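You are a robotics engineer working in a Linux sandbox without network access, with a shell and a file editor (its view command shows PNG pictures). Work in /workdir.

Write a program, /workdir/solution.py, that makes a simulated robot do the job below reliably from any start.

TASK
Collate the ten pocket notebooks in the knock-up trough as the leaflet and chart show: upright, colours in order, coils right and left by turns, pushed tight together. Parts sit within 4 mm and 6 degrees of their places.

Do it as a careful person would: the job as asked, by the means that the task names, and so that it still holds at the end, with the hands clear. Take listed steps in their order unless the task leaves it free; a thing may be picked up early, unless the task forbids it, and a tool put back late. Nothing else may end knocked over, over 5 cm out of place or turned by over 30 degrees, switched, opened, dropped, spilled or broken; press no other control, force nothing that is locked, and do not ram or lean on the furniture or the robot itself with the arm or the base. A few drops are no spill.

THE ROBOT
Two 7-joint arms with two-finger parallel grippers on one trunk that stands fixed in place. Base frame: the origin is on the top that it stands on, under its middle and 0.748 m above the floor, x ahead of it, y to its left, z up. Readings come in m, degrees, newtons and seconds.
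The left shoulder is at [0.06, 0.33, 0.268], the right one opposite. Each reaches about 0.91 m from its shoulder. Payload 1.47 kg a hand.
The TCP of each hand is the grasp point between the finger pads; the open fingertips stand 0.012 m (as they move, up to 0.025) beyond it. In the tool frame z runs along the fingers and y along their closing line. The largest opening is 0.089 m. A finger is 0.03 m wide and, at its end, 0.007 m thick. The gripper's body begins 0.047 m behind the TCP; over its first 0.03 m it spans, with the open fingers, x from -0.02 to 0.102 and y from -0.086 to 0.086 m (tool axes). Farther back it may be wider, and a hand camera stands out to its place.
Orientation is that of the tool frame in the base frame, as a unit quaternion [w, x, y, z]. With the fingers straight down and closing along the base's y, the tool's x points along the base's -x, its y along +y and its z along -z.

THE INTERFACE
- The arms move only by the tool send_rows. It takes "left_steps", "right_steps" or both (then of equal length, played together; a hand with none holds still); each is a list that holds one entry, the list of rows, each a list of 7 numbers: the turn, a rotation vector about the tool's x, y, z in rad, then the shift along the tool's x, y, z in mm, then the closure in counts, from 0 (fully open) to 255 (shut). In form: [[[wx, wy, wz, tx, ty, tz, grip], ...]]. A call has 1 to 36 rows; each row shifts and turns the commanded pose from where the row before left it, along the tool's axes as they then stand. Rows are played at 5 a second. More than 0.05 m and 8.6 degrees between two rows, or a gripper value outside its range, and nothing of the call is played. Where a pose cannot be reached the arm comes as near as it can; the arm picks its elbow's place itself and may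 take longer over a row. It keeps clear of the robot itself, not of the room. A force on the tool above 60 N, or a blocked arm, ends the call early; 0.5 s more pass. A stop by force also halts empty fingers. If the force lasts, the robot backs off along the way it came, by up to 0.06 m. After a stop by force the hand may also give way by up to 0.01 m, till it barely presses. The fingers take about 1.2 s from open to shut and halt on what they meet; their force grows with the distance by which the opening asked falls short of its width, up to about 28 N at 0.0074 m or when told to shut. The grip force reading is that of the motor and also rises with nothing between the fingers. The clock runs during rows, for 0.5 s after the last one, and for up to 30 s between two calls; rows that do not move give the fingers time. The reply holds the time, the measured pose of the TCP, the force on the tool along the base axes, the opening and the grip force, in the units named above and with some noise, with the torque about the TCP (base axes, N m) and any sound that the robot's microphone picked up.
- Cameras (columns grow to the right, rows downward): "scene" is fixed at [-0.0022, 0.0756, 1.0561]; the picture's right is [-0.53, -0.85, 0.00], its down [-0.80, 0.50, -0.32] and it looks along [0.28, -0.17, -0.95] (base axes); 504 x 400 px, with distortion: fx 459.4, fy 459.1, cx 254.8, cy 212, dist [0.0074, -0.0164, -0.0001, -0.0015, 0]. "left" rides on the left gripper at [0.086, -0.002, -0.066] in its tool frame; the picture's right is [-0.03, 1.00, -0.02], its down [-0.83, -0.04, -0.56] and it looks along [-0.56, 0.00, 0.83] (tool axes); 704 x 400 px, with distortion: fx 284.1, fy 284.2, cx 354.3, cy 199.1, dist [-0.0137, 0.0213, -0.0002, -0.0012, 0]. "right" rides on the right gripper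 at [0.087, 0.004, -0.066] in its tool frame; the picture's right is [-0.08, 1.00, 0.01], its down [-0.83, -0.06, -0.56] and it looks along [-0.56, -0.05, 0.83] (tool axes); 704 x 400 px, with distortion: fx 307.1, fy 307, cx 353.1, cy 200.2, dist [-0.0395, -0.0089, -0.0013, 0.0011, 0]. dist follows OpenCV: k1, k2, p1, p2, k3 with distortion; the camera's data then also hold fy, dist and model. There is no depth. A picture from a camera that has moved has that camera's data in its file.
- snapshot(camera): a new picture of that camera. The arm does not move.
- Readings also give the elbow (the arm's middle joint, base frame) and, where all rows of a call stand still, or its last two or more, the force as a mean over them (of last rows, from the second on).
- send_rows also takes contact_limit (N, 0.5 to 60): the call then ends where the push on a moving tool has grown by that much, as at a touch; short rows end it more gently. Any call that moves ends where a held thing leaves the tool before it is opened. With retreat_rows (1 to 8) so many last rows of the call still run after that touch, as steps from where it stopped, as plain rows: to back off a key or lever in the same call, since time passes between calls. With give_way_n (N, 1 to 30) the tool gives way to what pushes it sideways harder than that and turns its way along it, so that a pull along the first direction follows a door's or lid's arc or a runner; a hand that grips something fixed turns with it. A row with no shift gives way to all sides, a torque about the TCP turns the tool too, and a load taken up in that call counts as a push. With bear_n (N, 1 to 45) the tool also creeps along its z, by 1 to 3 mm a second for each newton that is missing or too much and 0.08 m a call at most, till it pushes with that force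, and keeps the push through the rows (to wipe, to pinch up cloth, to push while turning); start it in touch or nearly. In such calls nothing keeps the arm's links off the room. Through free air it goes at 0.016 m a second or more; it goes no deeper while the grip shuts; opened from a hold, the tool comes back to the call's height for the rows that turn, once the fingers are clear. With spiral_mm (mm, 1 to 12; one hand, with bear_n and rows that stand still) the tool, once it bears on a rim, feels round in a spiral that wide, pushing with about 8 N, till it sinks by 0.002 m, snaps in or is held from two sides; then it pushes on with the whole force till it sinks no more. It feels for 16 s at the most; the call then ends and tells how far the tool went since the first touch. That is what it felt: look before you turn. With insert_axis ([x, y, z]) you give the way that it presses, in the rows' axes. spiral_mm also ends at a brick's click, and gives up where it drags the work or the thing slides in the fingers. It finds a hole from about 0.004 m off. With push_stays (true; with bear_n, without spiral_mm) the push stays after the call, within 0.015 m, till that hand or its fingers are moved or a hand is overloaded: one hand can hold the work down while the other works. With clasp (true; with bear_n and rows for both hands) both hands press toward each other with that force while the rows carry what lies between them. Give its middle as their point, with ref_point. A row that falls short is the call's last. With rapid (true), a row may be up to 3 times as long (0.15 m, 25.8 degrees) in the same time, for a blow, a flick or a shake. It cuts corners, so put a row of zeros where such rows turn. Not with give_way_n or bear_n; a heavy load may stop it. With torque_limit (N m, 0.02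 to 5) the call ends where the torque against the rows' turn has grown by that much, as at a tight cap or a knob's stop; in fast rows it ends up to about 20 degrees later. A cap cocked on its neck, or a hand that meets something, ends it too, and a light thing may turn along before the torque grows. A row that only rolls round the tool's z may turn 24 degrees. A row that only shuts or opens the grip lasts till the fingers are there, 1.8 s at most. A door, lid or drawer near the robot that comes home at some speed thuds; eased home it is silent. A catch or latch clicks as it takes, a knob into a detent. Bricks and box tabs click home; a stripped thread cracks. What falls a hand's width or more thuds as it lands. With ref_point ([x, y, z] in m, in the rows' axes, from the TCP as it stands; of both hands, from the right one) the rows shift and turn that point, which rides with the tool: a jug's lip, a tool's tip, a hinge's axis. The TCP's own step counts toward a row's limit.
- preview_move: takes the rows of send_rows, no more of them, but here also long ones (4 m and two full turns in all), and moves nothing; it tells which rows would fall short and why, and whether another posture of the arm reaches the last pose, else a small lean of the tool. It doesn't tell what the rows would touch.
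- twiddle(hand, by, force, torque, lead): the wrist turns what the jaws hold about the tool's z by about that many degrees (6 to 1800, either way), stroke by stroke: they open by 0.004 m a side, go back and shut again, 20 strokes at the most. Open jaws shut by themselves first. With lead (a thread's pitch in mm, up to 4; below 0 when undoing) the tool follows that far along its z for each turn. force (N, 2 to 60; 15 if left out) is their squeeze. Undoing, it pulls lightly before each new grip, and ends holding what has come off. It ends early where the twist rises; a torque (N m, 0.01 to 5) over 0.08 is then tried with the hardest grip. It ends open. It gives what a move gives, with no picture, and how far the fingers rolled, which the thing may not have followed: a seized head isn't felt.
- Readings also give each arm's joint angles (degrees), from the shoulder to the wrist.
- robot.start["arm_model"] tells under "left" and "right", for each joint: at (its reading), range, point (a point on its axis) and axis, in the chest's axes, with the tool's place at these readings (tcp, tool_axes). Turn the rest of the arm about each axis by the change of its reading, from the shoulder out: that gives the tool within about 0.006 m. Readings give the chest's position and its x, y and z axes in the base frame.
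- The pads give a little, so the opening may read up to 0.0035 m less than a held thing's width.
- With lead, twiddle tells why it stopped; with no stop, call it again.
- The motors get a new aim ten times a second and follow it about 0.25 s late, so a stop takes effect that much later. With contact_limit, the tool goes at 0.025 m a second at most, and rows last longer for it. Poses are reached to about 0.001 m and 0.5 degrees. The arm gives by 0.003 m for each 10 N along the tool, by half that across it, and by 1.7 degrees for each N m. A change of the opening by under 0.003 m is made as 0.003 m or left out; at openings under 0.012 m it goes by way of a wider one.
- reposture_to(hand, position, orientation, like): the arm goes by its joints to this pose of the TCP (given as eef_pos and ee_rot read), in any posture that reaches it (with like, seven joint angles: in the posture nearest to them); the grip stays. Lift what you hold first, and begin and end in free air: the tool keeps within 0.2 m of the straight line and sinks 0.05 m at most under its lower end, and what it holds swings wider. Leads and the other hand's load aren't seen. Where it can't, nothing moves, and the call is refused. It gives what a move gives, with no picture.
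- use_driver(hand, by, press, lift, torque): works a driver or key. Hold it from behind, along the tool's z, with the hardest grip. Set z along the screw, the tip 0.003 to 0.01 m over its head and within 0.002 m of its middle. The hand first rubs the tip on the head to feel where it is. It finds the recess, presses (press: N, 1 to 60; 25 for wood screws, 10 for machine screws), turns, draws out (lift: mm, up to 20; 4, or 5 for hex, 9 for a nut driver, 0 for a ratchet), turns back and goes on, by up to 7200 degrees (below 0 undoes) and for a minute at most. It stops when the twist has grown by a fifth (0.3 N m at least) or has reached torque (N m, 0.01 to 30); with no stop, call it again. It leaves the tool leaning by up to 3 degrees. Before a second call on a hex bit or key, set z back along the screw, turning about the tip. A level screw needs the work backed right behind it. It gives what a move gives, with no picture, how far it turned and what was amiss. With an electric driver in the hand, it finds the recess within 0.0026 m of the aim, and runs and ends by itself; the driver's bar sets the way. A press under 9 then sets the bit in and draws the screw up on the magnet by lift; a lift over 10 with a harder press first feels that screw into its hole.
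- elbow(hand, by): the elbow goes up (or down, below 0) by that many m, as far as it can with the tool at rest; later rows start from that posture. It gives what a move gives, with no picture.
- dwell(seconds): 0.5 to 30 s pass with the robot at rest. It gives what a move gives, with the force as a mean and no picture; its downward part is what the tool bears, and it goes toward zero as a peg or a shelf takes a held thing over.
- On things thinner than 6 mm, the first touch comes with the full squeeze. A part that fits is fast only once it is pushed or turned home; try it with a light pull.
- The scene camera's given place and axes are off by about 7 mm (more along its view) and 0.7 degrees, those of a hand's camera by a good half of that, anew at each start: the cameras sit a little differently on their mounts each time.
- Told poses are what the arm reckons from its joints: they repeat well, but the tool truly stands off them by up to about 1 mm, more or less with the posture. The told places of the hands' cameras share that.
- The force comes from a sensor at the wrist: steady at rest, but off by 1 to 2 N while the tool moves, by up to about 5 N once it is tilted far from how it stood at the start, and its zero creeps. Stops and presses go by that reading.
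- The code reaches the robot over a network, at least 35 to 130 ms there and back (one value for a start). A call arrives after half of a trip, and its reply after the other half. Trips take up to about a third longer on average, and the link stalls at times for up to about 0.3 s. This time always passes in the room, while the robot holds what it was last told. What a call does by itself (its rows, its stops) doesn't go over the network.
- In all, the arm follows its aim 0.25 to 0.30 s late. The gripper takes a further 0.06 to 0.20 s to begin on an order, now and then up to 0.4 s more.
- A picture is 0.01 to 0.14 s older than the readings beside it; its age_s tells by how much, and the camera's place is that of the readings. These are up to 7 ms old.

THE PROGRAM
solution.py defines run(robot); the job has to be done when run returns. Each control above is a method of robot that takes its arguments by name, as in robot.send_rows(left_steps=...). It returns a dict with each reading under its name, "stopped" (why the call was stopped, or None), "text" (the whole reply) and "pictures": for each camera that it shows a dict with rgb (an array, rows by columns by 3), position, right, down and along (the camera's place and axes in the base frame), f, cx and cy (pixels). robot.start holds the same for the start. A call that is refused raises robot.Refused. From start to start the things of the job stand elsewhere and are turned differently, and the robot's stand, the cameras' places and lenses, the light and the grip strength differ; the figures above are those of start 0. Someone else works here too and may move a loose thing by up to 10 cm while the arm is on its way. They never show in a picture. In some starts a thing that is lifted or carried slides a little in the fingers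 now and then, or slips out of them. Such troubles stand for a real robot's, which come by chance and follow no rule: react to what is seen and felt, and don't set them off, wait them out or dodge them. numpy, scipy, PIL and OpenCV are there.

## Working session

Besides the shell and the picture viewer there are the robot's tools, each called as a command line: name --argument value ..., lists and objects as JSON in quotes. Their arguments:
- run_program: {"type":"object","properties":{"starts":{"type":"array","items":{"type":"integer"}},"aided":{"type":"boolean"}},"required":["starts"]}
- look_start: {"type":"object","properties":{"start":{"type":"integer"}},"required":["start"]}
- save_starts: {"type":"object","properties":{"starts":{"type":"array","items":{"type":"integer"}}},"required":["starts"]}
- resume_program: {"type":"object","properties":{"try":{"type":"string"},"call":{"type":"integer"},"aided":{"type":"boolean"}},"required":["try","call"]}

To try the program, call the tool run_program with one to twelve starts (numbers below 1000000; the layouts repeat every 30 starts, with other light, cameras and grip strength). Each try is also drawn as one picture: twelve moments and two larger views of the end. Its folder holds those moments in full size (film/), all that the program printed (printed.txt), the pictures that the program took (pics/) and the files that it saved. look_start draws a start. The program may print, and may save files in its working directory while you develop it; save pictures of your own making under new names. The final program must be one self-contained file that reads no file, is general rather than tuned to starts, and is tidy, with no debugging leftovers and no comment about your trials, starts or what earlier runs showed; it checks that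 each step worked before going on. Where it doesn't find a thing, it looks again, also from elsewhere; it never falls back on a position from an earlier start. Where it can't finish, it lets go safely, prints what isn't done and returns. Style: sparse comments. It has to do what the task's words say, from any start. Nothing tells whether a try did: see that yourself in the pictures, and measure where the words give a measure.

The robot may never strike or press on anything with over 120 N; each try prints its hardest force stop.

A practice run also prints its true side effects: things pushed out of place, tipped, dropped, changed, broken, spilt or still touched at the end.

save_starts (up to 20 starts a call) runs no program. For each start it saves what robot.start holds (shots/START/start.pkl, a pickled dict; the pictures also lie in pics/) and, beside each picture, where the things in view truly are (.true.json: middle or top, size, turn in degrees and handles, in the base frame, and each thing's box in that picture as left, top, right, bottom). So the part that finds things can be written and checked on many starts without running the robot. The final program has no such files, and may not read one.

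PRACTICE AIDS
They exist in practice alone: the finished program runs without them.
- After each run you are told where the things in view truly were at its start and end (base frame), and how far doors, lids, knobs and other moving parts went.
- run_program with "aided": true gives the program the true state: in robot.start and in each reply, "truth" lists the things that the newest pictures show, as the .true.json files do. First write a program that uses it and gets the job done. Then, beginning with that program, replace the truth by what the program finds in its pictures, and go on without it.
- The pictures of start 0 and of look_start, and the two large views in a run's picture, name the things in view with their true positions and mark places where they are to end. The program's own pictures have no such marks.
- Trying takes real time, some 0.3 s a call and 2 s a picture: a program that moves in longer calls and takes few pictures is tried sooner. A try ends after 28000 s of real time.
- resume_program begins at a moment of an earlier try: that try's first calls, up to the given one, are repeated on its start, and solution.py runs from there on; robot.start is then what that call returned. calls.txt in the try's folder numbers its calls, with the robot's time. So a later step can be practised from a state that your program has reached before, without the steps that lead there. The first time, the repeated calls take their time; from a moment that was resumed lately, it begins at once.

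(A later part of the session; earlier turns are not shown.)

```bash
cd /workdir && ls && wc -l src/*.py && cat build.sh && cat src/a_geometry.py src/b_world.py
```

```text
__pycache__
build.sh
dev
mont.py
pics
runs
shots
solution.py
src
start0
v
  121 src/a_geometry.py
   89 src/b_world.py
  211 src/c_vision.py
   57 src/d_read.py
  108 src/e_search.py
  153 src/f_arm.py
  173 src/g_plan.py
  433 src/h_job.py
 1345 total
cd /workdir; cat src/*.py "$@" > solution.py; python3 -m py_compile solution.py && wc -l solution.py
"""Collate ten pocket notebooks in the knock-up trough, in the order of the chart.

Frames (metres, 4x4 matrices):
  bench     midway between the racks, level with their plates; x to the boards, y left, z up
  trough    where floor and back board meet; x into the board, z up along it
  notebook  its middle; x from front cover to back cover, y to the coil, z to its head
"""
import collections
import contextlib
import functools
import itertools

import cv2
import numpy as np
from scipy.optimize import linear_sum_assignment
from scipy.spatial.transform import Rotation

X, Y, Z = np.eye(3)
inv = np.linalg.inv
norm = np.linalg.norm


# ---------------------------------------------------------------- geometry

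def unit(v):
    v = np.asarray(v, float)
    return v / np.maximum(norm(v, axis=-1, keepdims=True), 1e-12)


def frame(origin=(0, 0, 0), axes=np.eye(3)):
    m = np.eye(4)
    m[:3, :3], m[:3, 3] = axes, origin
    return m


def turn(axis, degrees):
    return frame(axes=cv2.Rodrigues(np.radians(degrees) * np.asarray(axis, float))[0])


def nudge(change):
    """The frame for a shift (3 numbers) and a rotation vector (3 more)."""
    return frame(change[:3], cv2.Rodrigues(np.array(change[3:6], float))[0])


def apply(m, points):
    return np.asarray(points, float) @ m[:3, :3].T + m[:3, 3]


def difference(a, b):
    """Shift and rotation vector from a to b, in a's axes."""
    d = inv(a) @ b
    return d[:3, 3], Rotation.from_matrix(d[:3, :3]).as_rotvec()


def between(a, b, step, degrees=8.0):
    """Poses on the straight way from a to b, b among them."""
    shift, spin = difference(a, b)
    n = int(max(norm(shift) / step, np.degrees(norm(spin)) / degrees)) + 1
    return [a @ nudge(np.r_[shift, spin] * (i + 1) / n) for i in range(n)]


def facing(origin, z, y):
    """The frame with this z axis whose y axis is as near to `y` as can be."""
    x = unit(np.cross(y, z))
    return frame(origin, np.array([x, np.cross(unit(z), x), unit(z)]).T)


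def lattice(*ticks):
    return np.stack(np.meshgrid(*ticks, indexing="ij"), -1).reshape(-1, len(ticks))


class Box:
    def __init__(self, kind, pose, xs, ys, zs, padding=0.0, hues=None):
        limits = np.sort(np.array([xs, ys, zs], float))
        self.kind, self.padding, self.hues = kind, padding, hues
        self.pose = pose @ frame(limits.mean(1))
        self.half = (limits[:, 1] - limits[:, 0]) / 2

    def local(self, points):
        return (points - self.pose[:3, 3]) @ self.pose[:3, :3]

    def distance(self, points):
        d = np.abs(self.local(points)) - self.half
        return norm(np.maximum(d, 0), axis=-1) + np.minimum(d.max(-1), 0) - self.padding

    def hit(self, origin, rays, grow=0.0):
        """How many ray lengths away each ray enters the box."""
        o, d = self.local(origin), rays @ self.pose[:3, :3] + 1e-12
        a, b = (-self.half - grow - o) / d, (self.half + grow - o) / d
        near, far = np.minimum(a, b).max(-1), np.maximum(a, b).min(-1)
        return np.where((near < far) & (near > 0), near, np.inf)

    def edges(self, step):
        """Spots along the twelve edges, in half sizes, and each one's direction."""
        spots, directions = [], []
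        for axis in range(3):
            n = max(1, round(2 * self.half[axis] / step))
            ticks = [(-1, 1)] * 3
            ticks[axis] = (np.arange(n) + 0.5) * 2 / n - 1
            spots.append(lattice(*ticks))
            directions += [np.eye(3)[axis]] * 4 * n
        return np.vstack(spots), np.array(directions)

    def skin(self, step):
        points = lattice(*[np.linspace(-1, 1, int(2 * h / step) + 2) for h in self.half])
        return apply(self.pose, points[np.abs(points).max(1) == 1] * self.half)


def on_boxes(boxes, owner, spots):
    poses, halves = np.array([box.pose for box in boxes])[owner], np.array([box.half for box in boxes])[owner]
    return np.einsum("nij,nj->ni", poses[:, :3, :3], spots * halves) + poses[:, :3, 3]


def clearance(points, boxes, radii=0.0):
    """The least distance from the balls to the boxes; exact up to 0.05 m."""
    middle = points.mean(0)
    spread = np.max(norm(points - middle, axis=1) + radii) + 0.05
    return min([np.min(box.distance(points) - radii) for box in boxes
                if box.distance(middle) < spread] + [0.05])


# ---------------------------------------------------------------- shapes

RACK_Y = 0.2
SLOTS_X = (-80, -40, 0, 40, 80)
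TROUGH_TILT = 20.0
CHART_TILT = 35.5
WOOD, COVER = "wood", "cover"
WOOD_HUES = (30, 40)


class Bench:
    """The fixtures and the room. Sizes are in mm at scale 1; pose and scale are measured."""

    def __init__(self, pose, scale):
        self.pose, self.scale = pose, scale
        self.mm = mm = scale / 1000
        self.thick, self.wide, self.high = 8 * mm, 79 * mm, 124 * mm
        self.trough = pose @ frame((29.5 * mm, 0, 13.3 * mm)) @ turn(Y, TROUGH_TILT)
        self.fixtures = [self.box("steel", pose, (-86, 86), (-70.8, 70.8), (-8, -5.5)),
                         self.box(WOOD, self.trough, (0, 10), (-50.8, 50.8), (-9.5, 97.9)),
                         self.box(WOOD, self.trough, (-104.2, 0), (-41.2, 41.2), (-9.5, 0))]
        for side in (1, -1):
            rack = pose @ frame((0, side * RACK_Y, 0))
            self.fixtures += [self.box(WOOD, self.trough, (-104.2, 0), (side * 46.2, side * 51.2), (-9.5, 52.4)),
                              self.box(WOOD, self.trough, (-104.2, 0), (side * 41.2, side * 48), (0, 44)),
                              self.box(WOOD, rack, (-105.8, 105.8), (-59, 59), (-9.6, -0.7))]
            self.fixtures += [self.box(WOOD, rack, (x - 9.6, x + 9.6), (-46, 46), (0, 31)) for x in SLOTS_X]
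        self.boards = pose @ frame((0.165, 0, 0.062)) @ turn(Y, CHART_TILT)
        self.table = Box("table", pose, (-1, 1), (-1, 1), (-0.1, -10 * mm))
        self.room = [self.table,
                     self.box("steel", pose, (-62, 25), (-42, 42), (-4, 8)),
                     self.box("steel", pose, (-62, -25), (-42, 42), (8, 28)),
                     Box("boards", pose, (0.166, 0.4), (-0.43, 0.43), (0.052, 0.064), padding=0.012),
                     Box("boards", self.boards, (0, 0.03), (-0.43, 0.43), (0.015, 0.36)),
                     Box("shelves", pose, (-1.2, -0.6), (0.1, 0.8), (-1, 2)),
                     Box("wall", pose, (0.41, 0.6), (-2, 2), (-1, 2)),
                     Box("wall", pose, (-2, 2), (0.595, 0.8), (-1, 2))]
        self.room += [Box("boards", pose, (0.165, 0.4), (y - 0.012, y + 0.012), (-0.01, 0.04))
                      for y in (-0.42, 0, 0.42)]

    def box(self, kind, pose, *limits, hues=None):
        return Box(kind, pose, *np.multiply(limits, self.mm), hues=hues)

    def notebook(self, pose, hues=None):
        return self.box(COVER, pose, (-4, 4), (-39.5, 39.5), (-62, 62), hues=hues)

    def pages(self, pose):
        """A notebook without its coil."""
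        return self.box(COVER, pose, (-4, 4), (-39.5, 36.3), (-62, 62))

    def slot(self, index, lean=0.0):
        """A notebook's pose in a slot, coil left; the left rack's come first."""
        pivot = frame((SLOTS_X[index % 5] * self.mm, RACK_Y if index < 5 else -RACK_Y, 15 * self.mm))
        return self.pose @ pivot @ turn(Y, lean) @ frame((0, 0, 47 * self.mm))

    def place(self, index, coil_side, lean=0.0, gap=0.0):
        """A notebook's place in the pack; with `lean`, tipped forward on its front foot."""
        foot = self.trough @ frame((-(index + 1) * self.thick - gap, 0, 0))
        return foot @ turn(Y, -lean) @ frame((self.thick / 2, 0, self.high / 2)) @ turn(Z, 90 - 90 * coil_side)


def fingertip(opening):
    """How far the fingertips stand beyond the TCP."""
    return np.sqrt(0.055 ** 2 - (opening / 2 - 0.009) ** 2) - 0.030


def finger_boxes(tool, opening):
    tip, y = fingertip(opening), opening / 2
    parts = ((0.015, 0.007, 0, 0.018), (0.015, 0.011, 0.018, 0.029), (0.015, 0.019, 0.029, 0.042),
             (0.014, 0.034, 0.042, 0.066), (0.008, 0.053 - 0.09 * opening, 0.052, 0.09))
    return [Box("robot", tool, (-x, x), (side * y, side * (y + thick)), (tip - a, tip - b))
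            for side in (1, -1) for x, thick, a, b in parts]


def body_boxes(tool):
    """The gripper's housing, its plug, the camera's bracket and the camera."""
    parts = (((-0.029, 0.029), 0.054, (-0.08, -0.044)), ((-0.038, 0.038), 0.054, (-0.175, -0.08)),
             ((-0.06, -0.038), 0.022, (-0.117, -0.076)), ((0.038, 0.07), 0.01, (-0.125, -0.083)),
             ((0.07, 0.122), 0.024, (-0.099, -0.051)))
    return [Box("robot", tool, xs, (-y, y), zs) for xs, y, zs in parts]


@functools.lru_cache(None)
def hand_skin(opening):
    """Points all over the hand, in the tool's frame."""
    return np.vstack([box.skin(0.008) for box in finger_boxes(np.eye(4), opening)]
                     + [box.skin(0.014) for box in body_boxes(np.eye(4))])
```

```bash
cd /workdir && cat src/f_arm.py src/g_plan.py
```

```text
# ---------------------------------------------------------------- the arms

OPEN, SHUT = 0.0887, 0.0
PARKED = np.array([35.0, 0, 0, 25, 0, 115, 0])


class Mishap(Exception):
    """A step did not work; the job goes on after a new look."""


class Stuck(Exception):
    """The job cannot be finished."""


class Arm:
    """One arm. `book` is what it holds, and `grasp` the tool's pose in that notebook's frame."""

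    def __init__(self, robot, side):
        self.robot, self.side = robot, side
        start, model = robot.start, robot.start["arm_model"][side]
        chest = frame(start["chest position"], np.transpose(start["chest axes"]))
        self.points, self.axes = apply(chest, model["point"]), unit(model["axis"] @ chest[:3, :3].T)
        self.zero = np.array(model["at"])
        self.limits = model["range"] + np.outer((8, 4, 8, 4, 8, 4, 8), (1, -1))
        self.flange = chest @ frame(model["tcp"], np.transpose(model["tool_axes"]))
        self.book = self.grasp = None
        self.asked, self.bumps = OPEN, 0
        self.read(start)
        self.camera = inv(self.tool) @ camera_pose(start["pictures"][side])

    def read(self, reply):
        w, *xyz = reply[self.side + "_ee_rot"]
        self.tool = frame(reply[self.side + "_eef_pos"], Rotation.from_quat([*xyz, w]).as_matrix())
        self.joints = np.array(reply[self.side + "_joint angles"], float)
        self.opening = reply[self.side + "_opening"]
        self.force, self.torque = np.array([reply[self.side + "_ft_force"], reply[self.side + "_wrist_torque"]])

    def moment_about(self, point):
        return self.torque + np.cross(self.tool[:3, 3] - point, self.force)

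    def chain(self, joints):
        """A point on each joint's axis, the axes and the tool's pose."""
        moved, points, axes = np.eye(4), [], []
        for point, axis, angle in zip(self.points, self.axes, joints - self.zero):
            points.append(apply(moved, point))
            axes.append(moved[:3, :3] @ axis)
            step = turn(axis, angle)
            step[:3, 3] = point - step[:3, :3] @ point
            moved = moved @ step
        return np.array(points), np.array(axes), moved @ self.flange

    def solve(self, tool, joints):
        """Joint angles near `joints`, the third one kept, that give this pose; or None."""
        joints, used = np.array(joints, float), [0, 1, 3, 4, 5, 6]
        for _ in range(20):
            points, axes, now = self.chain(joints)
            error = np.r_[tool[:3, 3] - now[:3, 3], cv2.Rodrigues(tool[:3, :3] @ now[:3, :3].T)[0][:, 0]]
            if norm(error) < 0.0003:
                joints = (joints + 180) % 360 - 180
                return joints if np.all((self.limits[:, 0] < joints) & (joints < self.limits[:, 1])) else None
            slopes = np.hstack([np.cross(axes, now[:3, 3] - points), axes])[used]
            step = np.linalg.solve(slopes @ slopes.T + 1e-4 * np.eye(6), slopes @ error)
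            joints[used] += np.degrees(step) / max(1, np.abs(step).max() / 0.5)
        return None

    def postures(self, tool):
        """Joint angles that give this pose, with the elbow upright first."""
        outward = tool[:3, 3] - 0.25 * tool[:3, 2] - self.points[0]
        heading = np.degrees(np.arctan2(outward[1], outward[0])) * self.axes[0, 2]
        for swivel in (0, 35, -35):
            seed = np.array([heading - swivel, -10, swivel, 115, 0, 70, 0])
            wrist = inv(self.chain(seed)[2]) @ tool
            roll = np.degrees(np.arctan2(wrist[1, 0] - wrist[0, 1], wrist[0, 0] + wrist[1, 1]))
            seed[6] = roll * (self.axes[6] @ self.flange[:3, 2])
            joints = self.solve(tool, seed)
            if joints is not None:
                yield joints

    def limbs(self, joints):
        """Pillar, upper arm, forearm and wrist, each as two ends and a radius."""
        points, _, tool = self.chain(joints)
        shoulder, elbow, wrist = points[[0, 3, 5]]
        return [(shoulder * (1, 1, 0), shoulder, 0.05), (shoulder, elbow, 0.08), (elbow, wrist, 0.065),
                (apply(tool, -0.25 * Z), apply(tool, -0.15 * Z), 0.05)]

    def boxes(self, joints, opening):
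        boxes = [Box("robot", facing(a, b - a, X + Y / 99), (0, 0), (0, 0), (0, norm(b - a)), radius)
                 for a, b, radius in self.limbs(joints)]
        tool = self.chain(joints)[2]
        return boxes + body_boxes(tool) + finger_boxes(tool, opening)

    def clearance(self, joints, boxes):
        """How far the limbs stay from the boxes."""
        limbs = self.limbs(joints)[1:]
        balls = np.vstack([np.linspace(a, b, 7) for a, b, _ in limbs])
        return clearance(balls, boxes, np.repeat([r for *_, r in limbs], 7))

    def rows(self, poses, step):
        counts = np.interp(self.asked, (0, 0.012, 0.0227, 0.0369, 0.054, OPEN), (255, 220, 190, 150, 100, 0))
        way = [self.tool]
        for pose in poses:
            way += between(way[-1], pose, step)
        changes = [difference(a, b) for a, b in zip(way, way[1:])]
        return [np.r_[spin, 1000 * shift].round(6).tolist() + [round(counts)] for shift, spin in changes]

    def follow(self, reply, may_touch=False):
        """Take in a move's reply; True if the move ended at a touch."""
        self.read(reply)
        stopped = reply["stopped"] or ""
        if self.book and self.asked == SHUT and ("left the tool" in stopped or self.opening < 0.003):
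            self.book.sure, self.book = False, None
            raise Mishap("a notebook slipped out of the fingers")
        if stopped and not may_touch:
            self.bumps += 1
            raise (Mishap if self.bumps < 3 else Stuck)(stopped)
        return bool(stopped)

    def can_move(self, *poses):
        text = self.robot.preview_move(**{self.side + "_steps": [self.rows(poses, 0.04)[:36]]})["text"]
        return "every row is in reach" in text

    def move(self, *poses, step=0.04, **options):
        """Go through the poses in straight lines; True if the move ended at a touch."""
        rows = self.rows(poses, step)
        for i in range(0, len(rows), 36):
            reply = self.robot.send_rows(**{self.side + "_steps": [rows[i:i + 36]]}, **options)
            if self.follow(reply, "contact_limit" in options):
                return True
        return False

    def jaws(self, opening):
        if opening != self.asked:
            self.asked = opening
            self.move(self.tool)

    def let_go(self, opening):
        self.jaws(opening)
        book, self.book = self.book, None
        return book

    def swing(self, tool, joints, halvings=2):
        """Go to the pose by the joints, in parts if the robot refuses the whole; False if it refuses those."""
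        *xyz, w = Rotation.from_matrix(tool[:3, :3]).as_quat().tolist()
        try:
            self.follow(self.robot.reposture_to(hand=self.side, position=tool[:3, 3].tolist(),
                                                orientation=[w, *xyz], like=joints.tolist()))
        except self.robot.Refused:
            midway = (self.joints + joints) / 2
            return (halvings > 0 and self.swing(self.chain(midway)[2], midway, halvings - 1)
                    and self.swing(tool, joints, halvings - 1))
        return True


# ---------------------------------------------------------------- planning moves

Grasp = collections.namedtuple("Grasp", "cost tool width opening")
MAST = Box("robot", np.eye(4), (-0.15, 0.03), (-0.035, 0.035), (0, 0.9))


def grasps_for(bench):
    """Ways to hold a notebook, best first: by the covers at its rim, or across its width."""
    book, grasps = bench.notebook(np.eye(4)), []
    rim = [(y, z) for y, z in lattice((-1, 0, 1), (-1, -0.5, 0, 0.5, 1)) if y or abs(z) == 1]
    for lean, flip in itertools.product(range(-165, 181, 15), (1, -1)):
        for (y, z), inset, opening in itertools.product(rim, (0.012, 0.003), (0.0227, 0.015)):
            pad = (0, y, z) * (book.half - inset)
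            tool = facing(pad, apply(turn(X, lean), -Z), flip * X) @ frame(-0.014 * Z)
            if book.distance(apply(tool, -0.022 * Z)) > 0:
                cost = abs(lean) / 45 + abs(y) + 1 - z + (inset < 0.01) + (opening < 0.02) / 2
                grasps.append(Grasp(cost, tool, bench.thick, opening))
        approach = apply(turn(Y, lean), -Z)
        for z, beyond in itertools.product((-0.04, -0.02, 0, 0.02), (0.008, -0.0018)):
            if abs(approach[0]) > (0.45 if beyond > 0 else 0.95):
                depth = np.sign(approach[0]) * (book.half[0] + beyond - 0.015 * abs(approach[2]))
                tool = facing((depth, 0, z), approach, flip * Y) @ frame(-fingertip(bench.wide - 0.002) * Z)
                cost = 4 + abs(approach[2]) + abs(z + 0.005) * 20 + (beyond < 0)
                grasps.append(Grasp(cost, tool, bench.wide, min(OPEN, bench.wide + 0.012)))
    return sorted([g for g in grasps if clearance(apply(g.tool, hand_skin(g.opening)), [book]) > 0.0005],
                  key=lambda g: g.cost)


class Notebook:
    """`sure` is False while it may lie elsewhere than at `pose`."""

    def __init__(self, pose, hues):
        self.pose, self.hues, self.sure = pose, hues, True
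        self.slot, self.misses = pose, []

    @property
    def astray(self):
        return norm((self.pose - self.slot)[:3, 3]) > 0.01

    def has_failed(self, tool):
        changes = [difference(tool, miss) for miss in self.misses]
        return sum(norm(shift) < 0.015 and norm(spin) < 0.3 for shift, spin in changes) > 1


class Workplace:
    """What is known of the bench, and how the arms get about without touching it."""

    def __init__(self, robot):
        self.robot = robot
        self.right, self.left = Arm(robot, "right"), Arm(robot, "left")
        self.bench, self.books = None, []
        self.mount_error, self.white = np.eye(4), None

    def other(self, arm):
        return self.left if arm is self.right else self.right

    def things(self, *but):
        books = [self.bench.notebook(book.pose, book.hues) for book in self.books if book.sure and book not in but]
        return self.bench.fixtures + self.bench.room + books

    def stands(self):
        return [MAST] + [arm.boxes(PARKED, OPEN)[0] for arm in (self.right, self.left)]

    def obstacles(self, arm, *but):
        other = self.other(arm)
        return self.things(arm.book, *but) + other.boxes(other.joints, other.opening) + [MAST]

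    def hand_room(self, tool, opening, boxes):
        return clearance(apply(tool, hand_skin(round(opening, 3))), boxes)

    def load_room(self, pose, boxes):
        return clearance(self.bench.notebook(pose).skin(0.009), boxes)

    def room_at(self, arm, joints, boxes):
        tool = arm.chain(joints)[2]
        all_boxes = boxes + arm.boxes(joints, arm.opening)[:1]
        load = self.load_room(tool @ inv(arm.grasp), all_boxes) if arm.book else 1
        return min(arm.clearance(joints, boxes), self.hand_room(tool, arm.opening, all_boxes), load)

    def swings_clear(self, arm, stops):
        boxes = self.obstacles(arm)
        margin = min(0.01, self.room_at(arm, stops[0], boxes) - 0.002)
        return all(self.room_at(arm, joints, boxes) > margin for a, b in zip(stops, stops[1:])
                   for joints in np.linspace(a, b, int(norm((b - a) * (3, 3, 3, 3, 2, 2, 1)) / 10) + 2)[1:])

    def go(self, arm, tool, joints):
        """Swing to a pose through free air, if need be by way of higher ones. False if there is no way."""
        def raised(joints):
            higher = arm.solve(frame(0.1 * Z) @ arm.chain(joints)[2], joints)
            return [] if higher is None else [higher]

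        up, down = raised(arm.joints), raised(joints)
        turn_last = [np.r_[stop[:6], arm.joints[6]] for stop in down]
        turn_first = [np.r_[stop[:6], joints[6]] for stop in up]
        for detour in ([], down, up, up + down, up + turn_last + down, up + turn_first + down, up + [PARKED] + down):
            if (self.swings_clear(arm, [arm.joints, *detour, joints])
                    and all(arm.swing(arm.chain(stop)[2], stop) for stop in detour) and arm.swing(tool, joints)):
                return True
        return False

    def postures_along(self, arm, way, boxes):
        """Postures at the way's first pose from which the arm can follow the rest."""
        for first in arm.postures(way[0]):
            stops = [arm.solve(tool, first) for tool in way]
            if all(stop is not None and np.abs(stop - first).max() < 70 and arm.clearance(stop, boxes) > 0.012
                   for stop in stops):
                yield first

    def reaches(self, arm, way, boxes):
        return any(True for _ in self.postures_along(arm, way, boxes))

    def get_ready(self, arm, way):
        """Go to the way's first pose so that the rest can follow."""
        return any(self.go(arm, way[0], joints) and arm.can_move(*way[1:])
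                   for joints in self.postures_along(arm, way, self.obstacles(arm)))

    def shut_hand_at(self, way):
        """The arm whose shut hand could be brought to the way's start, or None."""
        for arm in (self.right, self.left):
            if self.reaches(arm, way, self.things()):
                self.park(self.other(arm))
                arm.jaws(SHUT)
                if self.get_ready(arm, way):
                    return arm
        return None

    def park(self, arm):
        tool = arm.chain(PARKED)[2]
        if norm(arm.tool - tool) > 0.05 and not (self.bench and self.go(arm, tool, PARKED)):
            arm.move(frame(max(0.3 - arm.tool[2, 3], 0) * Z) @ arm.tool)
            arm.swing(tool, PARKED)

    def snapshot(self):
        data = self.robot.snapshot(camera="right")["pictures"]["right"]
        if self.white is None:
            self.white = white_of(data)
        return Picture(data, camera_pose(data) @ inv(self.right.camera), self.right.opening,
                       self.mount_error, self.white)

    def look(self, eye, at, downs=(X, Y, -X, -Y)):
        """A list with the right hand's picture from `eye`, or an empty one. All in the bench's frame."""
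        arm, options = self.right, []
        for down in downs:
            tool = self.bench.pose @ facing(eye, np.subtract(at, eye), down) @ inv(arm.camera)
            options += [(np.abs(joints - arm.joints).max() + 3 * abs(joints[2]) + 200 * tool[2, 2], tool, joints)
                        for joints in arm.postures(tool)]
        for _, tool, joints in sorted(options, key=lambda option: option[0]):
            if self.hand_room(tool, OPEN, self.obstacles(arm)) > 0.012 and self.go(arm, tool, joints):
                arm.jaws(OPEN)
                return [self.snapshot()]
        return []

    def look_closely(self, book, count):
        """Pictures of where the notebook is thought to be, from sides that differ and show cover and coil."""
        to_bench, boxes, pictures = inv(self.bench.pose), self.things(book), []
        cover = apply(book.pose, lattice([0], (-30, 0, 30), range(-55, 56, 22)) * self.bench.mm)
        middle = book.pose[:3, 3]
        sides = np.array([apply(turn(Z, heading) @ turn(Y, tilt), Z)
                          for tilt in (15, 33, 50) for heading in range(0, 360, 30)])
        eyes = middle + 0.24 * sides
        seen = np.mean([np.min([box.hit(eye, cover - eye) for box in boxes], 0) > 0.99 for eye in eyes], 1)
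        square = np.abs(sides @ book.pose[:3, :2])
        worth = (seen + 0.05) * np.clip(square[:, 0], 0.15, 0.65) * np.clip(square[:, 1], 0.25, 0.4)
        worth /= 1 + norm(eyes - (self.right.tool @ self.right.camera)[:3, 3], axis=1)
        while len(pictures) < count and worth.max() > 0:
            best = worth.argmax()
            worth[best] = 0
            for picture in self.look(apply(to_bench, eyes[best]), apply(to_bench, middle)):
                pictures.append(picture)
                worth *= np.minimum(norm(sides - sides[best], axis=1), 0.9)
        return pictures
```

```bash
cd /workdir && cat src/h_job.py
```

```text
# ---------------------------------------------------------------- the job

OVERVIEWS = [((0.14, -0.04, 0.46), (0.38, -0.04, 0)), ((0.16, -0.14, 0.52), (0.38, -0.18, 0)),
             ((0.18, 0.04, 0.52), (0.38, 0.12, 0))]
SURVEY = [((-0.14, 0, 0.33), (0.05, 0, 0.05), [X]), ((0.03, 0.2, 0.33), (0, 0.04, 0.04), [-Y]),
          ((0, 0, 0.33), (0, -0.1, 0.05), [-Y]), ((0.04, 0, 0.34), (0, 0, 0.05), [-X]),
          ((0, -0.08, 0.32), (0, 0.11, 0.04), [Y])]
SURROUNDS = [((-0.08, y, 0.45), (x, 1.6 * y, 0)) for x, y in ((-0.25, -0.12), (0, -0.25), (-0.25, 0.12), (0, 0.2))]
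MEETING_SPOTS = [(-0.13, 0, 0.22), (-0.06, 0, 0.3), (0, 0, 0.38)]
FREE_SPOTS = [(-0.19, y, 0) for y in (-0.08, 0.08, 0, -0.16, 0.16)] + [(0, y, 0) for y in (-0.36, 0.36)]
DOWNWARDS = [-Z] + [apply(turn(Z, heading) @ turn(Y, 25), -Z) for heading in range(0, 360, 60)]
DRAGGING, PUSHING = {"bear_n": 5, "contact_limit": 20}, {"contact_limit": 10}
CHART_EYES = [(0.03, -0.08, 0.41), (0, -0.2, 0.46), (-0.03, 0, 0.42), (0.08, -0.22, 0.5)]


class Job(Workplace):
    def __init__(self, robot):
        super().__init__(robot)
        self.chart, self.pack, self.grasps = None, [], []
        self.drags = collections.Counter()

    def find_bench(self):
        arm = self.right
        for eye, at in OVERVIEWS:
            tool = facing(eye, np.subtract(at, eye), X) @ inv(arm.camera)
            if not any(arm.swing(tool, joints) for joints in arm.postures(tool)):
                continue
            pictures = [self.snapshot()]
            bench, _, _, support = fit_bench(pictures, guess_bench(pictures[0]), (8, 6, 4, 4))
            if support < 0.6:
                continue
            self.bench = bench
            pictures += sum((self.look(*view) for view in SURVEY), [])
            self.bench, self.mount_error, leans, support = fit_bench(pictures, bench, (12, 8, 6, 4, 4, 3, 2, 2))
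            if support > 0.7 and len(pictures) > 2:
                self.grasps = grasps_for(self.bench)
                return pictures, leans
        raise Stuck("the racks and the trough were not found")

    def survey(self):
        self.park(self.left)
        pictures, leans = self.find_bench()
        self.books = [Notebook(self.bench.slot(slot, lean), None) for slot, lean in enumerate(leans)]
        charts = (read_chart(picture, self.bench) for eye in CHART_EYES
                  for picture in self.look(eye, (0.27, -0.225, 0.215), [Z]))
        self.chart = next(filter(None, charts), None)
        if not self.chart:
            raise Stuck("the chart could not be read")
        mismatch = []
        for book in self.books:
            if coil_evidence(pictures, self.bench, book.pose, self.things(book)) < 0:
                book.pose = book.pose @ turn(Z, 180)
            mismatch.append(hue_mismatch(pictures, self.bench, book.pose, self.things(book), self.chart))
        for book, lean, index in zip(self.books, leans, linear_sum_assignment(np.square(mismatch))[1]):
            # Grasped nearly upright, a notebook does not bind in its slot.
            slot = self.books.index(book)
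            book.pose = self.bench.slot(slot, lean / 3) @ inv(self.bench.slot(slot, lean)) @ book.pose
            book.hues = self.chart[index].hues

    def place(self, index, **options):
        return self.bench.place(index, self.chart[index].coil_side, **options)

    def way_down(self, grasp):
        """The tool's way into the trough, leaning off the pack to leave room for a finger."""
        seat = self.place(len(self.pack), lean=8, gap=0.003)
        return [seat @ frame(height * Z) @ grasp for height in (self.bench.high + 0.025, 0.075, 0)]

    def can_insert(self, arm, book, grasp):
        way, boxes = self.way_down(grasp), self.things(book)
        loose = [self.bench.notebook(other.pose) for other in self.books if other not in self.pack + [book]]
        return (abs(grasp[0, 1]) > 0.9 and self.hand_room(way[-1], self.bench.thick, boxes) > 0.002
                and self.load_room(way[-1] @ inv(grasp), loose) > 0.002
                and self.reaches(arm, way, boxes + [MAST]))

    def way_in(self, tool, grasp, boxes, book):
        """The empty hand's way from free air to a grasp, or None."""
        if min(self.hand_room(tool, opening, boxes) for opening in (grasp.opening, grasp.width)) < 0.001:
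            return None
        boxes, way = boxes + [self.bench.notebook(book.pose)], [tool]
        for step in range(14):
            way.append(frame(0.015 * unit((step > 2) * Z - tool[:3, 2])) @ way[-1])
            room = self.hand_room(way[-1], grasp.opening, boxes)
            if room < 0.001:
                return None
            if room > 0.02 and step > 2:
                return [way[-1], way[3], tool]
        return None

    def height_of(self, pose):
        """How far a notebook's lowest corner is above the racks' plates."""
        return apply(inv(self.bench.pose), self.bench.notebook(pose).skin(1))[:, 2].min()

    def way_up(self, tool, grasp, boxes, book):
        """The way on which a grasped notebook comes free and rises above all else, or None."""
        at_rest = min(self.load_room(book.pose, boxes), 0)
        for direction in (Z, unit(Z - tool[:3, 2]), -tool[:3, 2], unit(Z - 2 * self.bench.pose[:3, 0])):
            out = 0.045 * direction
            top = out + max(self.bench.high + 0.025 - self.height_of(book.pose) - out[2], 0.01) * Z
            shifts = map(frame, [*np.linspace(0, out, 5)[1:], *np.linspace(out, top, 7)[1:]])
            if all(self.hand_room(shift @ tool, grasp.width, boxes) > 0.001
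                   and self.load_room(shift @ book.pose, boxes) > at_rest - 0.002 for shift in shifts):
                return [frame(out) @ tool, frame(top) @ tool]
        return None

    def pick_plans(self, book):
        """Arm, grasp, way in and way up for each grasp that looks possible; first those that suit the trough."""
        boxes, others = self.things(book) + self.stands(), []

        @functools.lru_cache(None)
        def ways(index):
            grasp = self.grasps[index]
            tool = book.pose @ grasp.tool
            way_in = tool[2, 2] < 0.1 and not book.has_failed(tool) and self.way_in(tool, grasp, boxes, book)
            return grasp, way_in, way_in and self.way_up(tool, grasp, boxes, book)

        for arm, index in sorted(itertools.product((self.right, self.left), range(len(self.grasps))),
                                 key=lambda pair: self.grasps[pair[1]].cost + 0.45 * (pair[0] is self.left)):
            grasp, way_in, way_up = ways(index)
            if way_up and self.reaches(arm, way_in + way_up, self.things(book)):
                if self.can_insert(arm, book, grasp.tool):
                    yield arm, grasp, way_in, way_up
                else:
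                    others.append((arm, grasp, way_in, way_up))
        yield from others

    def pick(self, book):
        """Take the notebook and lift it; False if no grasp is within reach."""
        for arm, grasp, way_in, way_up in self.pick_plans(book):
            self.park(self.other(arm))
            arm.jaws(grasp.opening)
            if self.get_ready(arm, way_in + way_up):
                unloaded = self.grip(arm, book, grasp, way_in)
                if arm.book and self.lift(arm, way_up, unloaded):
                    return True
                arm.let_go(grasp.opening)
                book.misses.append(way_in[2])
                book.sure = False
                arm.move(arm.tool @ frame(-0.04 * Z), way_in[0], step=0.015)
                raise Mishap("a notebook could not be taken up")
        return False

    def grip(self, arm, book, grasp, way):
        """Shut the fingers on the notebook, which becomes the arm's if they meet it. Gives the force before."""
        arm.move(way[1])
        unloaded = arm.force
        arm.move(way[2], contact_limit=8)
        if norm(difference(way[2], arm.tool)[0]) < 0.004:
            arm.jaws(SHUT)
            if -0.005 < arm.opening - grasp.width < 0.0035:
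                arm.book, arm.grasp = book, grasp.tool
        return unloaded

    def lift(self, arm, way, unloaded):
        """Draw the notebook out, giving way sideways wherever it binds; False if it will not come."""
        goal, along = way[0], unit((way[0] - arm.tool)[:3, 3])
        for _ in range(4):
            push = arm.force - unloaded
            aside = frame(np.clip(0.0007 * (push - push @ along * along), -0.002, 0.002))
            goal = aside @ goal
            if not arm.move(aside @ arm.tool, goal, contact_limit=8):
                arm.move(way[1])
                return True
        return False

    def slides(self, book, boxes):
        """Shifts that take a notebook past all else towards the open table, best first."""
        cover = apply(book.pose, lattice([0], (-40, 0, 40), range(-60, 61, 20)) * self.bench.mm) * (1, 1, 0)
        shadow = np.vstack([cover + (self.bench.pose[2, 3] + z) * Z for z in (-0.005, 0.05)])

        def worth(shift):
            room = np.minimum(np.min([box.distance(shadow + shift) for box in boxes], 0), 0.035)
            return room.mean() + room.min() - 0.05 * norm(shift)

        def is_free(shift):
            x, y, _ = apply(inv(self.bench.pose), book.pose[:3, 3] + shift)
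            inward = shift @ (self.bench.pose - book.pose)[:3, 3] > 0
            return (inward or x > -0.26 and abs(y) < 0.38) and self.load_room(frame(shift) @ book.pose, boxes) > least

        least, shifts = min(self.load_room(book.pose, boxes), 0) - 0.003, []
        for heading in range(0, 360, 15):
            line = np.outer(np.arange(0.01, 0.25, 0.01), (self.bench.pose @ turn(Z, heading))[:3, 0])
            free = list(itertools.takewhile(is_free, line))[2:]
            shifts += [max(part, key=worth) for part in (free[:4], free[4:]) if part]
        return sorted(shifts, key=worth, reverse=True)

    def presses(self, book):
        """Poses of the shut hand on the upper cover, if that is level enough to be dragged by."""
        upper = np.sign(book.pose[2, 0])
        normal = upper * book.pose[:3, 0]
        spots = apply(book.pose, lattice([4 * upper], (0, -20, 20), (0, -20, 20, -40, 40)) * self.bench.mm)
        return [facing(spot, down, X) @ turn(Z, roll) @ frame(-fingertip(SHUT) * Z)
                for spot in sorted(spots, key=lambda spot: spot[2] + norm(spot - book.pose[:3, 3]) / 3)
                for down in [unit(-Z - normal), *DOWNWARDS] if down @ normal < -0.85 and normal[2] > 0.6
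                for roll in range(0, 360, 30)]

    def pushes(self, book, shift):
        """Poses of the shut hand just behind the notebook."""
        ahead, body = unit(shift), [self.bench.notebook(book.pose)]
        for aside, rise, down, roll in itertools.product((0, 0.02, -0.02), (-0.01, 0.01, 0.03), DOWNWARDS,
                                                         (0, 180, 90, 270)):
            tip = book.pose[:3, 3] + aside * np.cross(Z, ahead) + rise * Z - 0.16 * ahead
            tool = facing(tip, down, ahead) @ turn(Z, roll) @ frame(-fingertip(SHUT) * Z)
            tool = frame(max(0.003 - self.hand_room(tool, SHUT, [self.bench.table]), 0) * Z) @ tool
            for _ in range(8):
                tool = frame((self.hand_room(tool, SHUT, body) - 0.005) * ahead) @ tool
            if self.hand_room(frame(0.011 * ahead) @ tool, SHUT, body) < -0.002:
                yield tool

    def slide(self, book):
        """Drag or push a notebook that offers no grasp out from where it lies; False if neither can be done."""
        boxes = [box for box in self.things(book) if box is not self.bench.table] + self.stands()

        def can_land(tool):
            above = [tool @ frame(-back * Z) for back in (0.02, 0.04, 0.07)]
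            return (self.hand_room(tool, SHUT, boxes) > 0.003 and not book.has_failed(tool) and all(
                self.hand_room(pose, SHUT, boxes + [self.bench.notebook(book.pose)]) > 0.003 for pose in above))

        presses = list(itertools.islice(filter(can_land, self.presses(book)), 60))
        for shift, pressing in itertools.product(self.slides(book, boxes), (True, False)):
            for tool in presses if pressing else filter(can_land, self.pushes(book, shift)):
                sink = pressing * (apply(tool, fingertip(SHUT) * Z)[2] - self.bench.pose[2, 3])
                if any(self.hand_room(pose, SHUT, boxes) < 0.002
                       for pose in between(tool, frame(shift - sink * Z) @ tool, 0.012)[::-1]):
                    continue
                way = [tool @ frame(-0.07 * Z), tool @ frame(0.008 * pressing * Z), frame(shift) @ tool]
                arm = self.shut_hand_at(way)
                if arm:
                    log("drag", pressing, self.bench.pose[:3, :3].T @ shift * 1000)
                    book.pose, book.sure = frame(shift) @ book.pose, False
                    book.misses += [tool, tool]
                    arm.move(way[1], contact_limit=3)
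                    arm.move(frame(shift) @ arm.tool, step=0.004, **DRAGGING if pressing else PUSHING)
                    arm.move(frame(-0.003 * unit(shift)) @ arm.tool @ frame(-0.07 * Z), contact_limit=15)
                    return True
        return False

    def lower(self, arm, way):
        """Lower the held notebook between the trough's walls, stepping away from one that it meets."""
        inward, across, _ = self.bench.trough[:3, :3].T
        up = unit(way[0][:3, 3] - way[2][:3, 3])
        floor = apply(self.place(len(self.pack)), -self.bench.high / 2 * Z)
        arm.move(way[1])
        at_rest, aside, step = arm.moment_about(floor), 0.0, 0.0
        for _ in range(9):
            arm.move(frame(aside * across - 0.005 * up) @ way[2], contact_limit=4)
            height = (arm.tool - way[2])[:3, 3] @ up
            if height < 26 * self.bench.mm:
                return True
            arm.move(frame(-0.0015 * up) @ arm.tool)
            wall = np.sign((arm.moment_about(floor) - at_rest) @ inward)
            step = -wall * (0.002 if step * wall > 0 else 0.004)
            aside += step
            arm.move(frame(0.006 * up) @ arm.tool, frame(aside * across + (height + 0.005) * up) @ way[2])
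        arm.move(way[1], way[0])
        return False

    def insert(self, arm):
        """Stand the held notebook against the pack; False if it will not go in."""
        way = self.way_down(arm.grasp)
        self.park(self.other(arm))
        if not (self.can_insert(arm, arm.book, arm.grasp) and self.get_ready(arm, way) and self.lower(arm, way)):
            return False
        arm.book.pose = self.place(len(self.pack))
        arm.move(frame(self.bench.trough[:3, :3] @ (0.004, 0, 0.001)) @ arm.tool, step=0.002)
        book = arm.let_go(0.015)
        book.sure = False
        arm.move(arm.tool @ frame(-0.04 * Z), step=0.008)
        arm.move(frame(0.05 * Z) @ arm.tool)
        self.locate(book, views=1)
        return True

    def meetings(self, giver, grasp):
        """Poses for the held notebook at which the two hands come from their own sides and from above."""
        given, taken = giver.grasp[:3, 2], grasp.tool[:3, 2]
        hands = facing((0, 0, 0), given - taken, given + taken + X / 99)
        for spot, forward, heading, slope in itertools.product(MEETING_SPOTS, (15, 50), (0, 25, -25), (0, 25, -25)):
            level = facing((0, 0, 0), Y if giver is self.right else -Y, -Z)
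            yield (frame(apply(self.bench.pose, spot)) @ turn(Z, heading) @ turn(X, slope) @ turn(Y, -forward)
                   @ level @ inv(hands))

    def hand_over(self, giver):
        """Pass the notebook to the other hand, for a grasp that suits the trough better."""
        taker, book = self.other(giver), giver.book
        hand, boxes = finger_boxes(giver.grasp, giver.opening) + body_boxes(giver.grasp), self.things(book) + [MAST]
        grasps = (grasp for grasp in self.grasps if self.hand_room(grasp.tool, grasp.opening, hand) > 0.015)
        grasps = sorted(itertools.islice(grasps, 12), key=lambda grasp: not self.can_insert(taker, book, grasp.tool))
        for poses in zip(*[self.meetings(giver, grasp) for grasp in grasps[:4]]):
            for grasp, pose in zip(grasps, poses):
                way_in = [pose @ grasp.tool @ frame(-back * Z) for back in (0.07, 0.04, 0)]
                way_out = [pose @ giver.grasp @ frame(-back * Z) for back in (0, 0.07)]
                joints = next((joints for joints in self.postures_along(giver, way_out, boxes)
                               if self.reaches(taker, way_in, boxes + giver.boxes(joints, giver.opening))), None)
                if joints is None or self.hand_room(way_in[0], grasp.opening, boxes) < 0.015:
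                    continue
                self.park(taker)
                if not (self.go(giver, way_out[0], joints) and giver.can_move(way_out[1])):
                    continue
                book.pose = pose
                taker.jaws(grasp.opening)
                if self.get_ready(taker, way_in):
                    self.grip(taker, book, grasp, way_in)
                    if not taker.book:
                        taker.jaws(grasp.opening)
                        taker.move(way_in[0], step=0.012)
                        return False
                    giver.let_go(min(giver.opening + 0.016, OPEN))
                    giver.move(way_out[1], step=0.012)
                    return True
        return False

    def lay_down(self, arm):
        """Set the held notebook on the free table before the bench, leaning so that it lies down."""
        self.park(self.other(arm))
        for spot, tilt, heading, end in itertools.product(FREE_SPOTS, (90, 65, 40, 15), range(0, 360, 45), range(4)):
            pose = self.bench.pose @ frame(spot) @ turn(Z, heading) @ turn(Y, tilt) @ turn(X, 90 * end)
            if (pose @ arm.grasp)[2, 2] > (pose @ turn(Z, 180) @ arm.grasp)[2, 2]:
                pose = pose @ turn(Z, 180)
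            drop = self.height_of(pose) + 10 * self.bench.mm
            way = [frame((height - drop) * Z) @ pose @ arm.grasp for height in (0.12, 0.03, -0.003)]
            if (way[0][2, 2] < -0.6 and self.hand_room(way[2], OPEN, self.obstacles(arm)) > -0.004
                    and self.load_room(way[1] @ inv(arm.grasp), self.obstacles(arm)) > 0.02 and self.get_ready(arm, way)):
                arm.move(way[1])
                arm.move(way[2], contact_limit=4)
                break
        else:
            arm.move(frame(-0.3 * Z) @ arm.tool, contact_limit=4)
        book = arm.let_go(min(arm.opening + 0.03, OPEN))
        book.pose, book.sure = arm.tool @ inv(arm.grasp), False
        arm.move(arm.tool @ frame(-0.05 * Z), step=0.01)

    def locate(self, book, views=3):
        """Look for the notebook where it is thought to be, then all about, till close views confirm it."""
        self.park(self.left)
        pictures, boxes, overviews = [], self.things(book), iter((SURVEY, SURROUNDS))
        for _ in range(5):
            pictures += self.look_closely(book, views)
            expected, views = book.pose, 3
            book.pose, seen = Search(pictures, self.bench, book.hues, boxes).find(expected)
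            if seen and norm((book.pose - expected)[:3, 3]) < 0.012:
                book.sure = True
                log("located", self.books.index(book))
                return
            if not seen:
                pictures += sum((self.look(*view) for view in next(overviews, [])), [])
                book.pose, _ = Search(pictures, self.bench, book.hues, boxes).find(expected)
        raise Stuck("a notebook that slipped away was not found")

    def is_near(self, book, index, shifts, degrees):
        shift, spin = difference(self.place(index), book.pose)
        return np.all(np.abs(shift) < shifts) and np.degrees(norm(spin)) < degrees

    def fetch(self):
        """Count the next notebook into the pack if it stands there, else take it up."""
        index = len(self.pack)
        wanted = [book for book in self.books[::-1] if book not in self.pack
                  and hue_gap(book.hues, self.chart[index].hues).max() < 8]
        for book in sorted(wanted, key=lambda book: not book.astray):
            if self.is_near(book, index, (0.02, 0.005, 0.008), 20):
                loose = not self.is_near(book, index, (0.003, 0.005, 0.008), 4)
                log("placed", index, np.concatenate(difference(self.place(index), book.pose)) * 1000)
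                book.pose = self.place(index)
                self.pack.append(book)
                if loose:
                    self.push_tight()
                return
            if self.pick(book):
                return
            self.drags[index] += 1
            if book.astray and self.drags[index] < 10 and self.slide(book):
                return
        raise Stuck("the next notebook cannot be grasped")

    def push_tight(self):
        """Press on the front cover with the shut fingers; True if the pack then feels tight."""
        trough = self.bench.trough
        spot = (-len(self.pack) * self.bench.thick, 0, 0.4 * self.bench.high)
        for lean, closing in itertools.product((40, 50), (X, -X, Y, -Y)):
            tool = trough @ facing(spot, apply(turn(Y, -lean), -Z), closing) @ frame(-fingertip(SHUT) * Z)
            overlap = apply(inv(trough) @ tool, hand_skin(SHUT))[:, 0].max() - spot[0]
            way = [frame(trough[:3, :3] @ (x - overlap, 0, z)) @ tool
                   for x, z in ((-0.02, 0.08), (-0.02, 0), (0.006, 0))]
            room = min(self.hand_room(pose, SHUT, self.things(self.pack[-1]) + self.stands()) for pose in way[:2])
            arm = room > 0.003 and self.shut_hand_at(way)
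            if arm:
                touched = arm.move(way[1], way[2], step=0.004, contact_limit=6)
                slack = (way[2] - arm.tool)[:3, 3] @ trough[:3, 0] - 0.006
                log("push", lean, closing, touched, slack)
                arm.move(way[1], way[0], step=0.015)
                return touched and slack < 0.003
        return False

    def step(self):
        """Do what is due next; True once the job is done."""
        holder = next((arm for arm in (self.right, self.left) if arm.book), None)
        lost = next((book for book in self.books if not book.sure), None)
        if not self.chart:
            self.survey()
        elif holder:
            if not (self.insert(holder) or self.hand_over(holder)):
                self.lay_down(holder)
        elif lost:
            self.locate(lost)
        elif len(self.pack) < len(self.chart):
            self.fetch()
        else:
            return self.push_tight()
        return False

    def collate(self):
        for _ in range(90):
            try:
                if self.step():
                    return
            except Mishap as mishap:
                print(f"Looking again: {mishap}")
        raise Stuck("too much went wrong")

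    def withdraw(self):
        for arm in sorted((self.right, self.left), key=lambda arm: arm.book is not None):
            with contextlib.suppress(Mishap, Stuck):
                if arm.book:
                    self.lay_down(arm)
            with contextlib.suppress(Mishap, Stuck):
                self.park(arm)


def run(robot):
    job = Job(robot)
    try:
        job.collate()
    except Stuck as reason:
        print(f"Not done: {reason}; {len(job.pack)} of 10 notebooks are in the pack.")
    job.withdraw()
```

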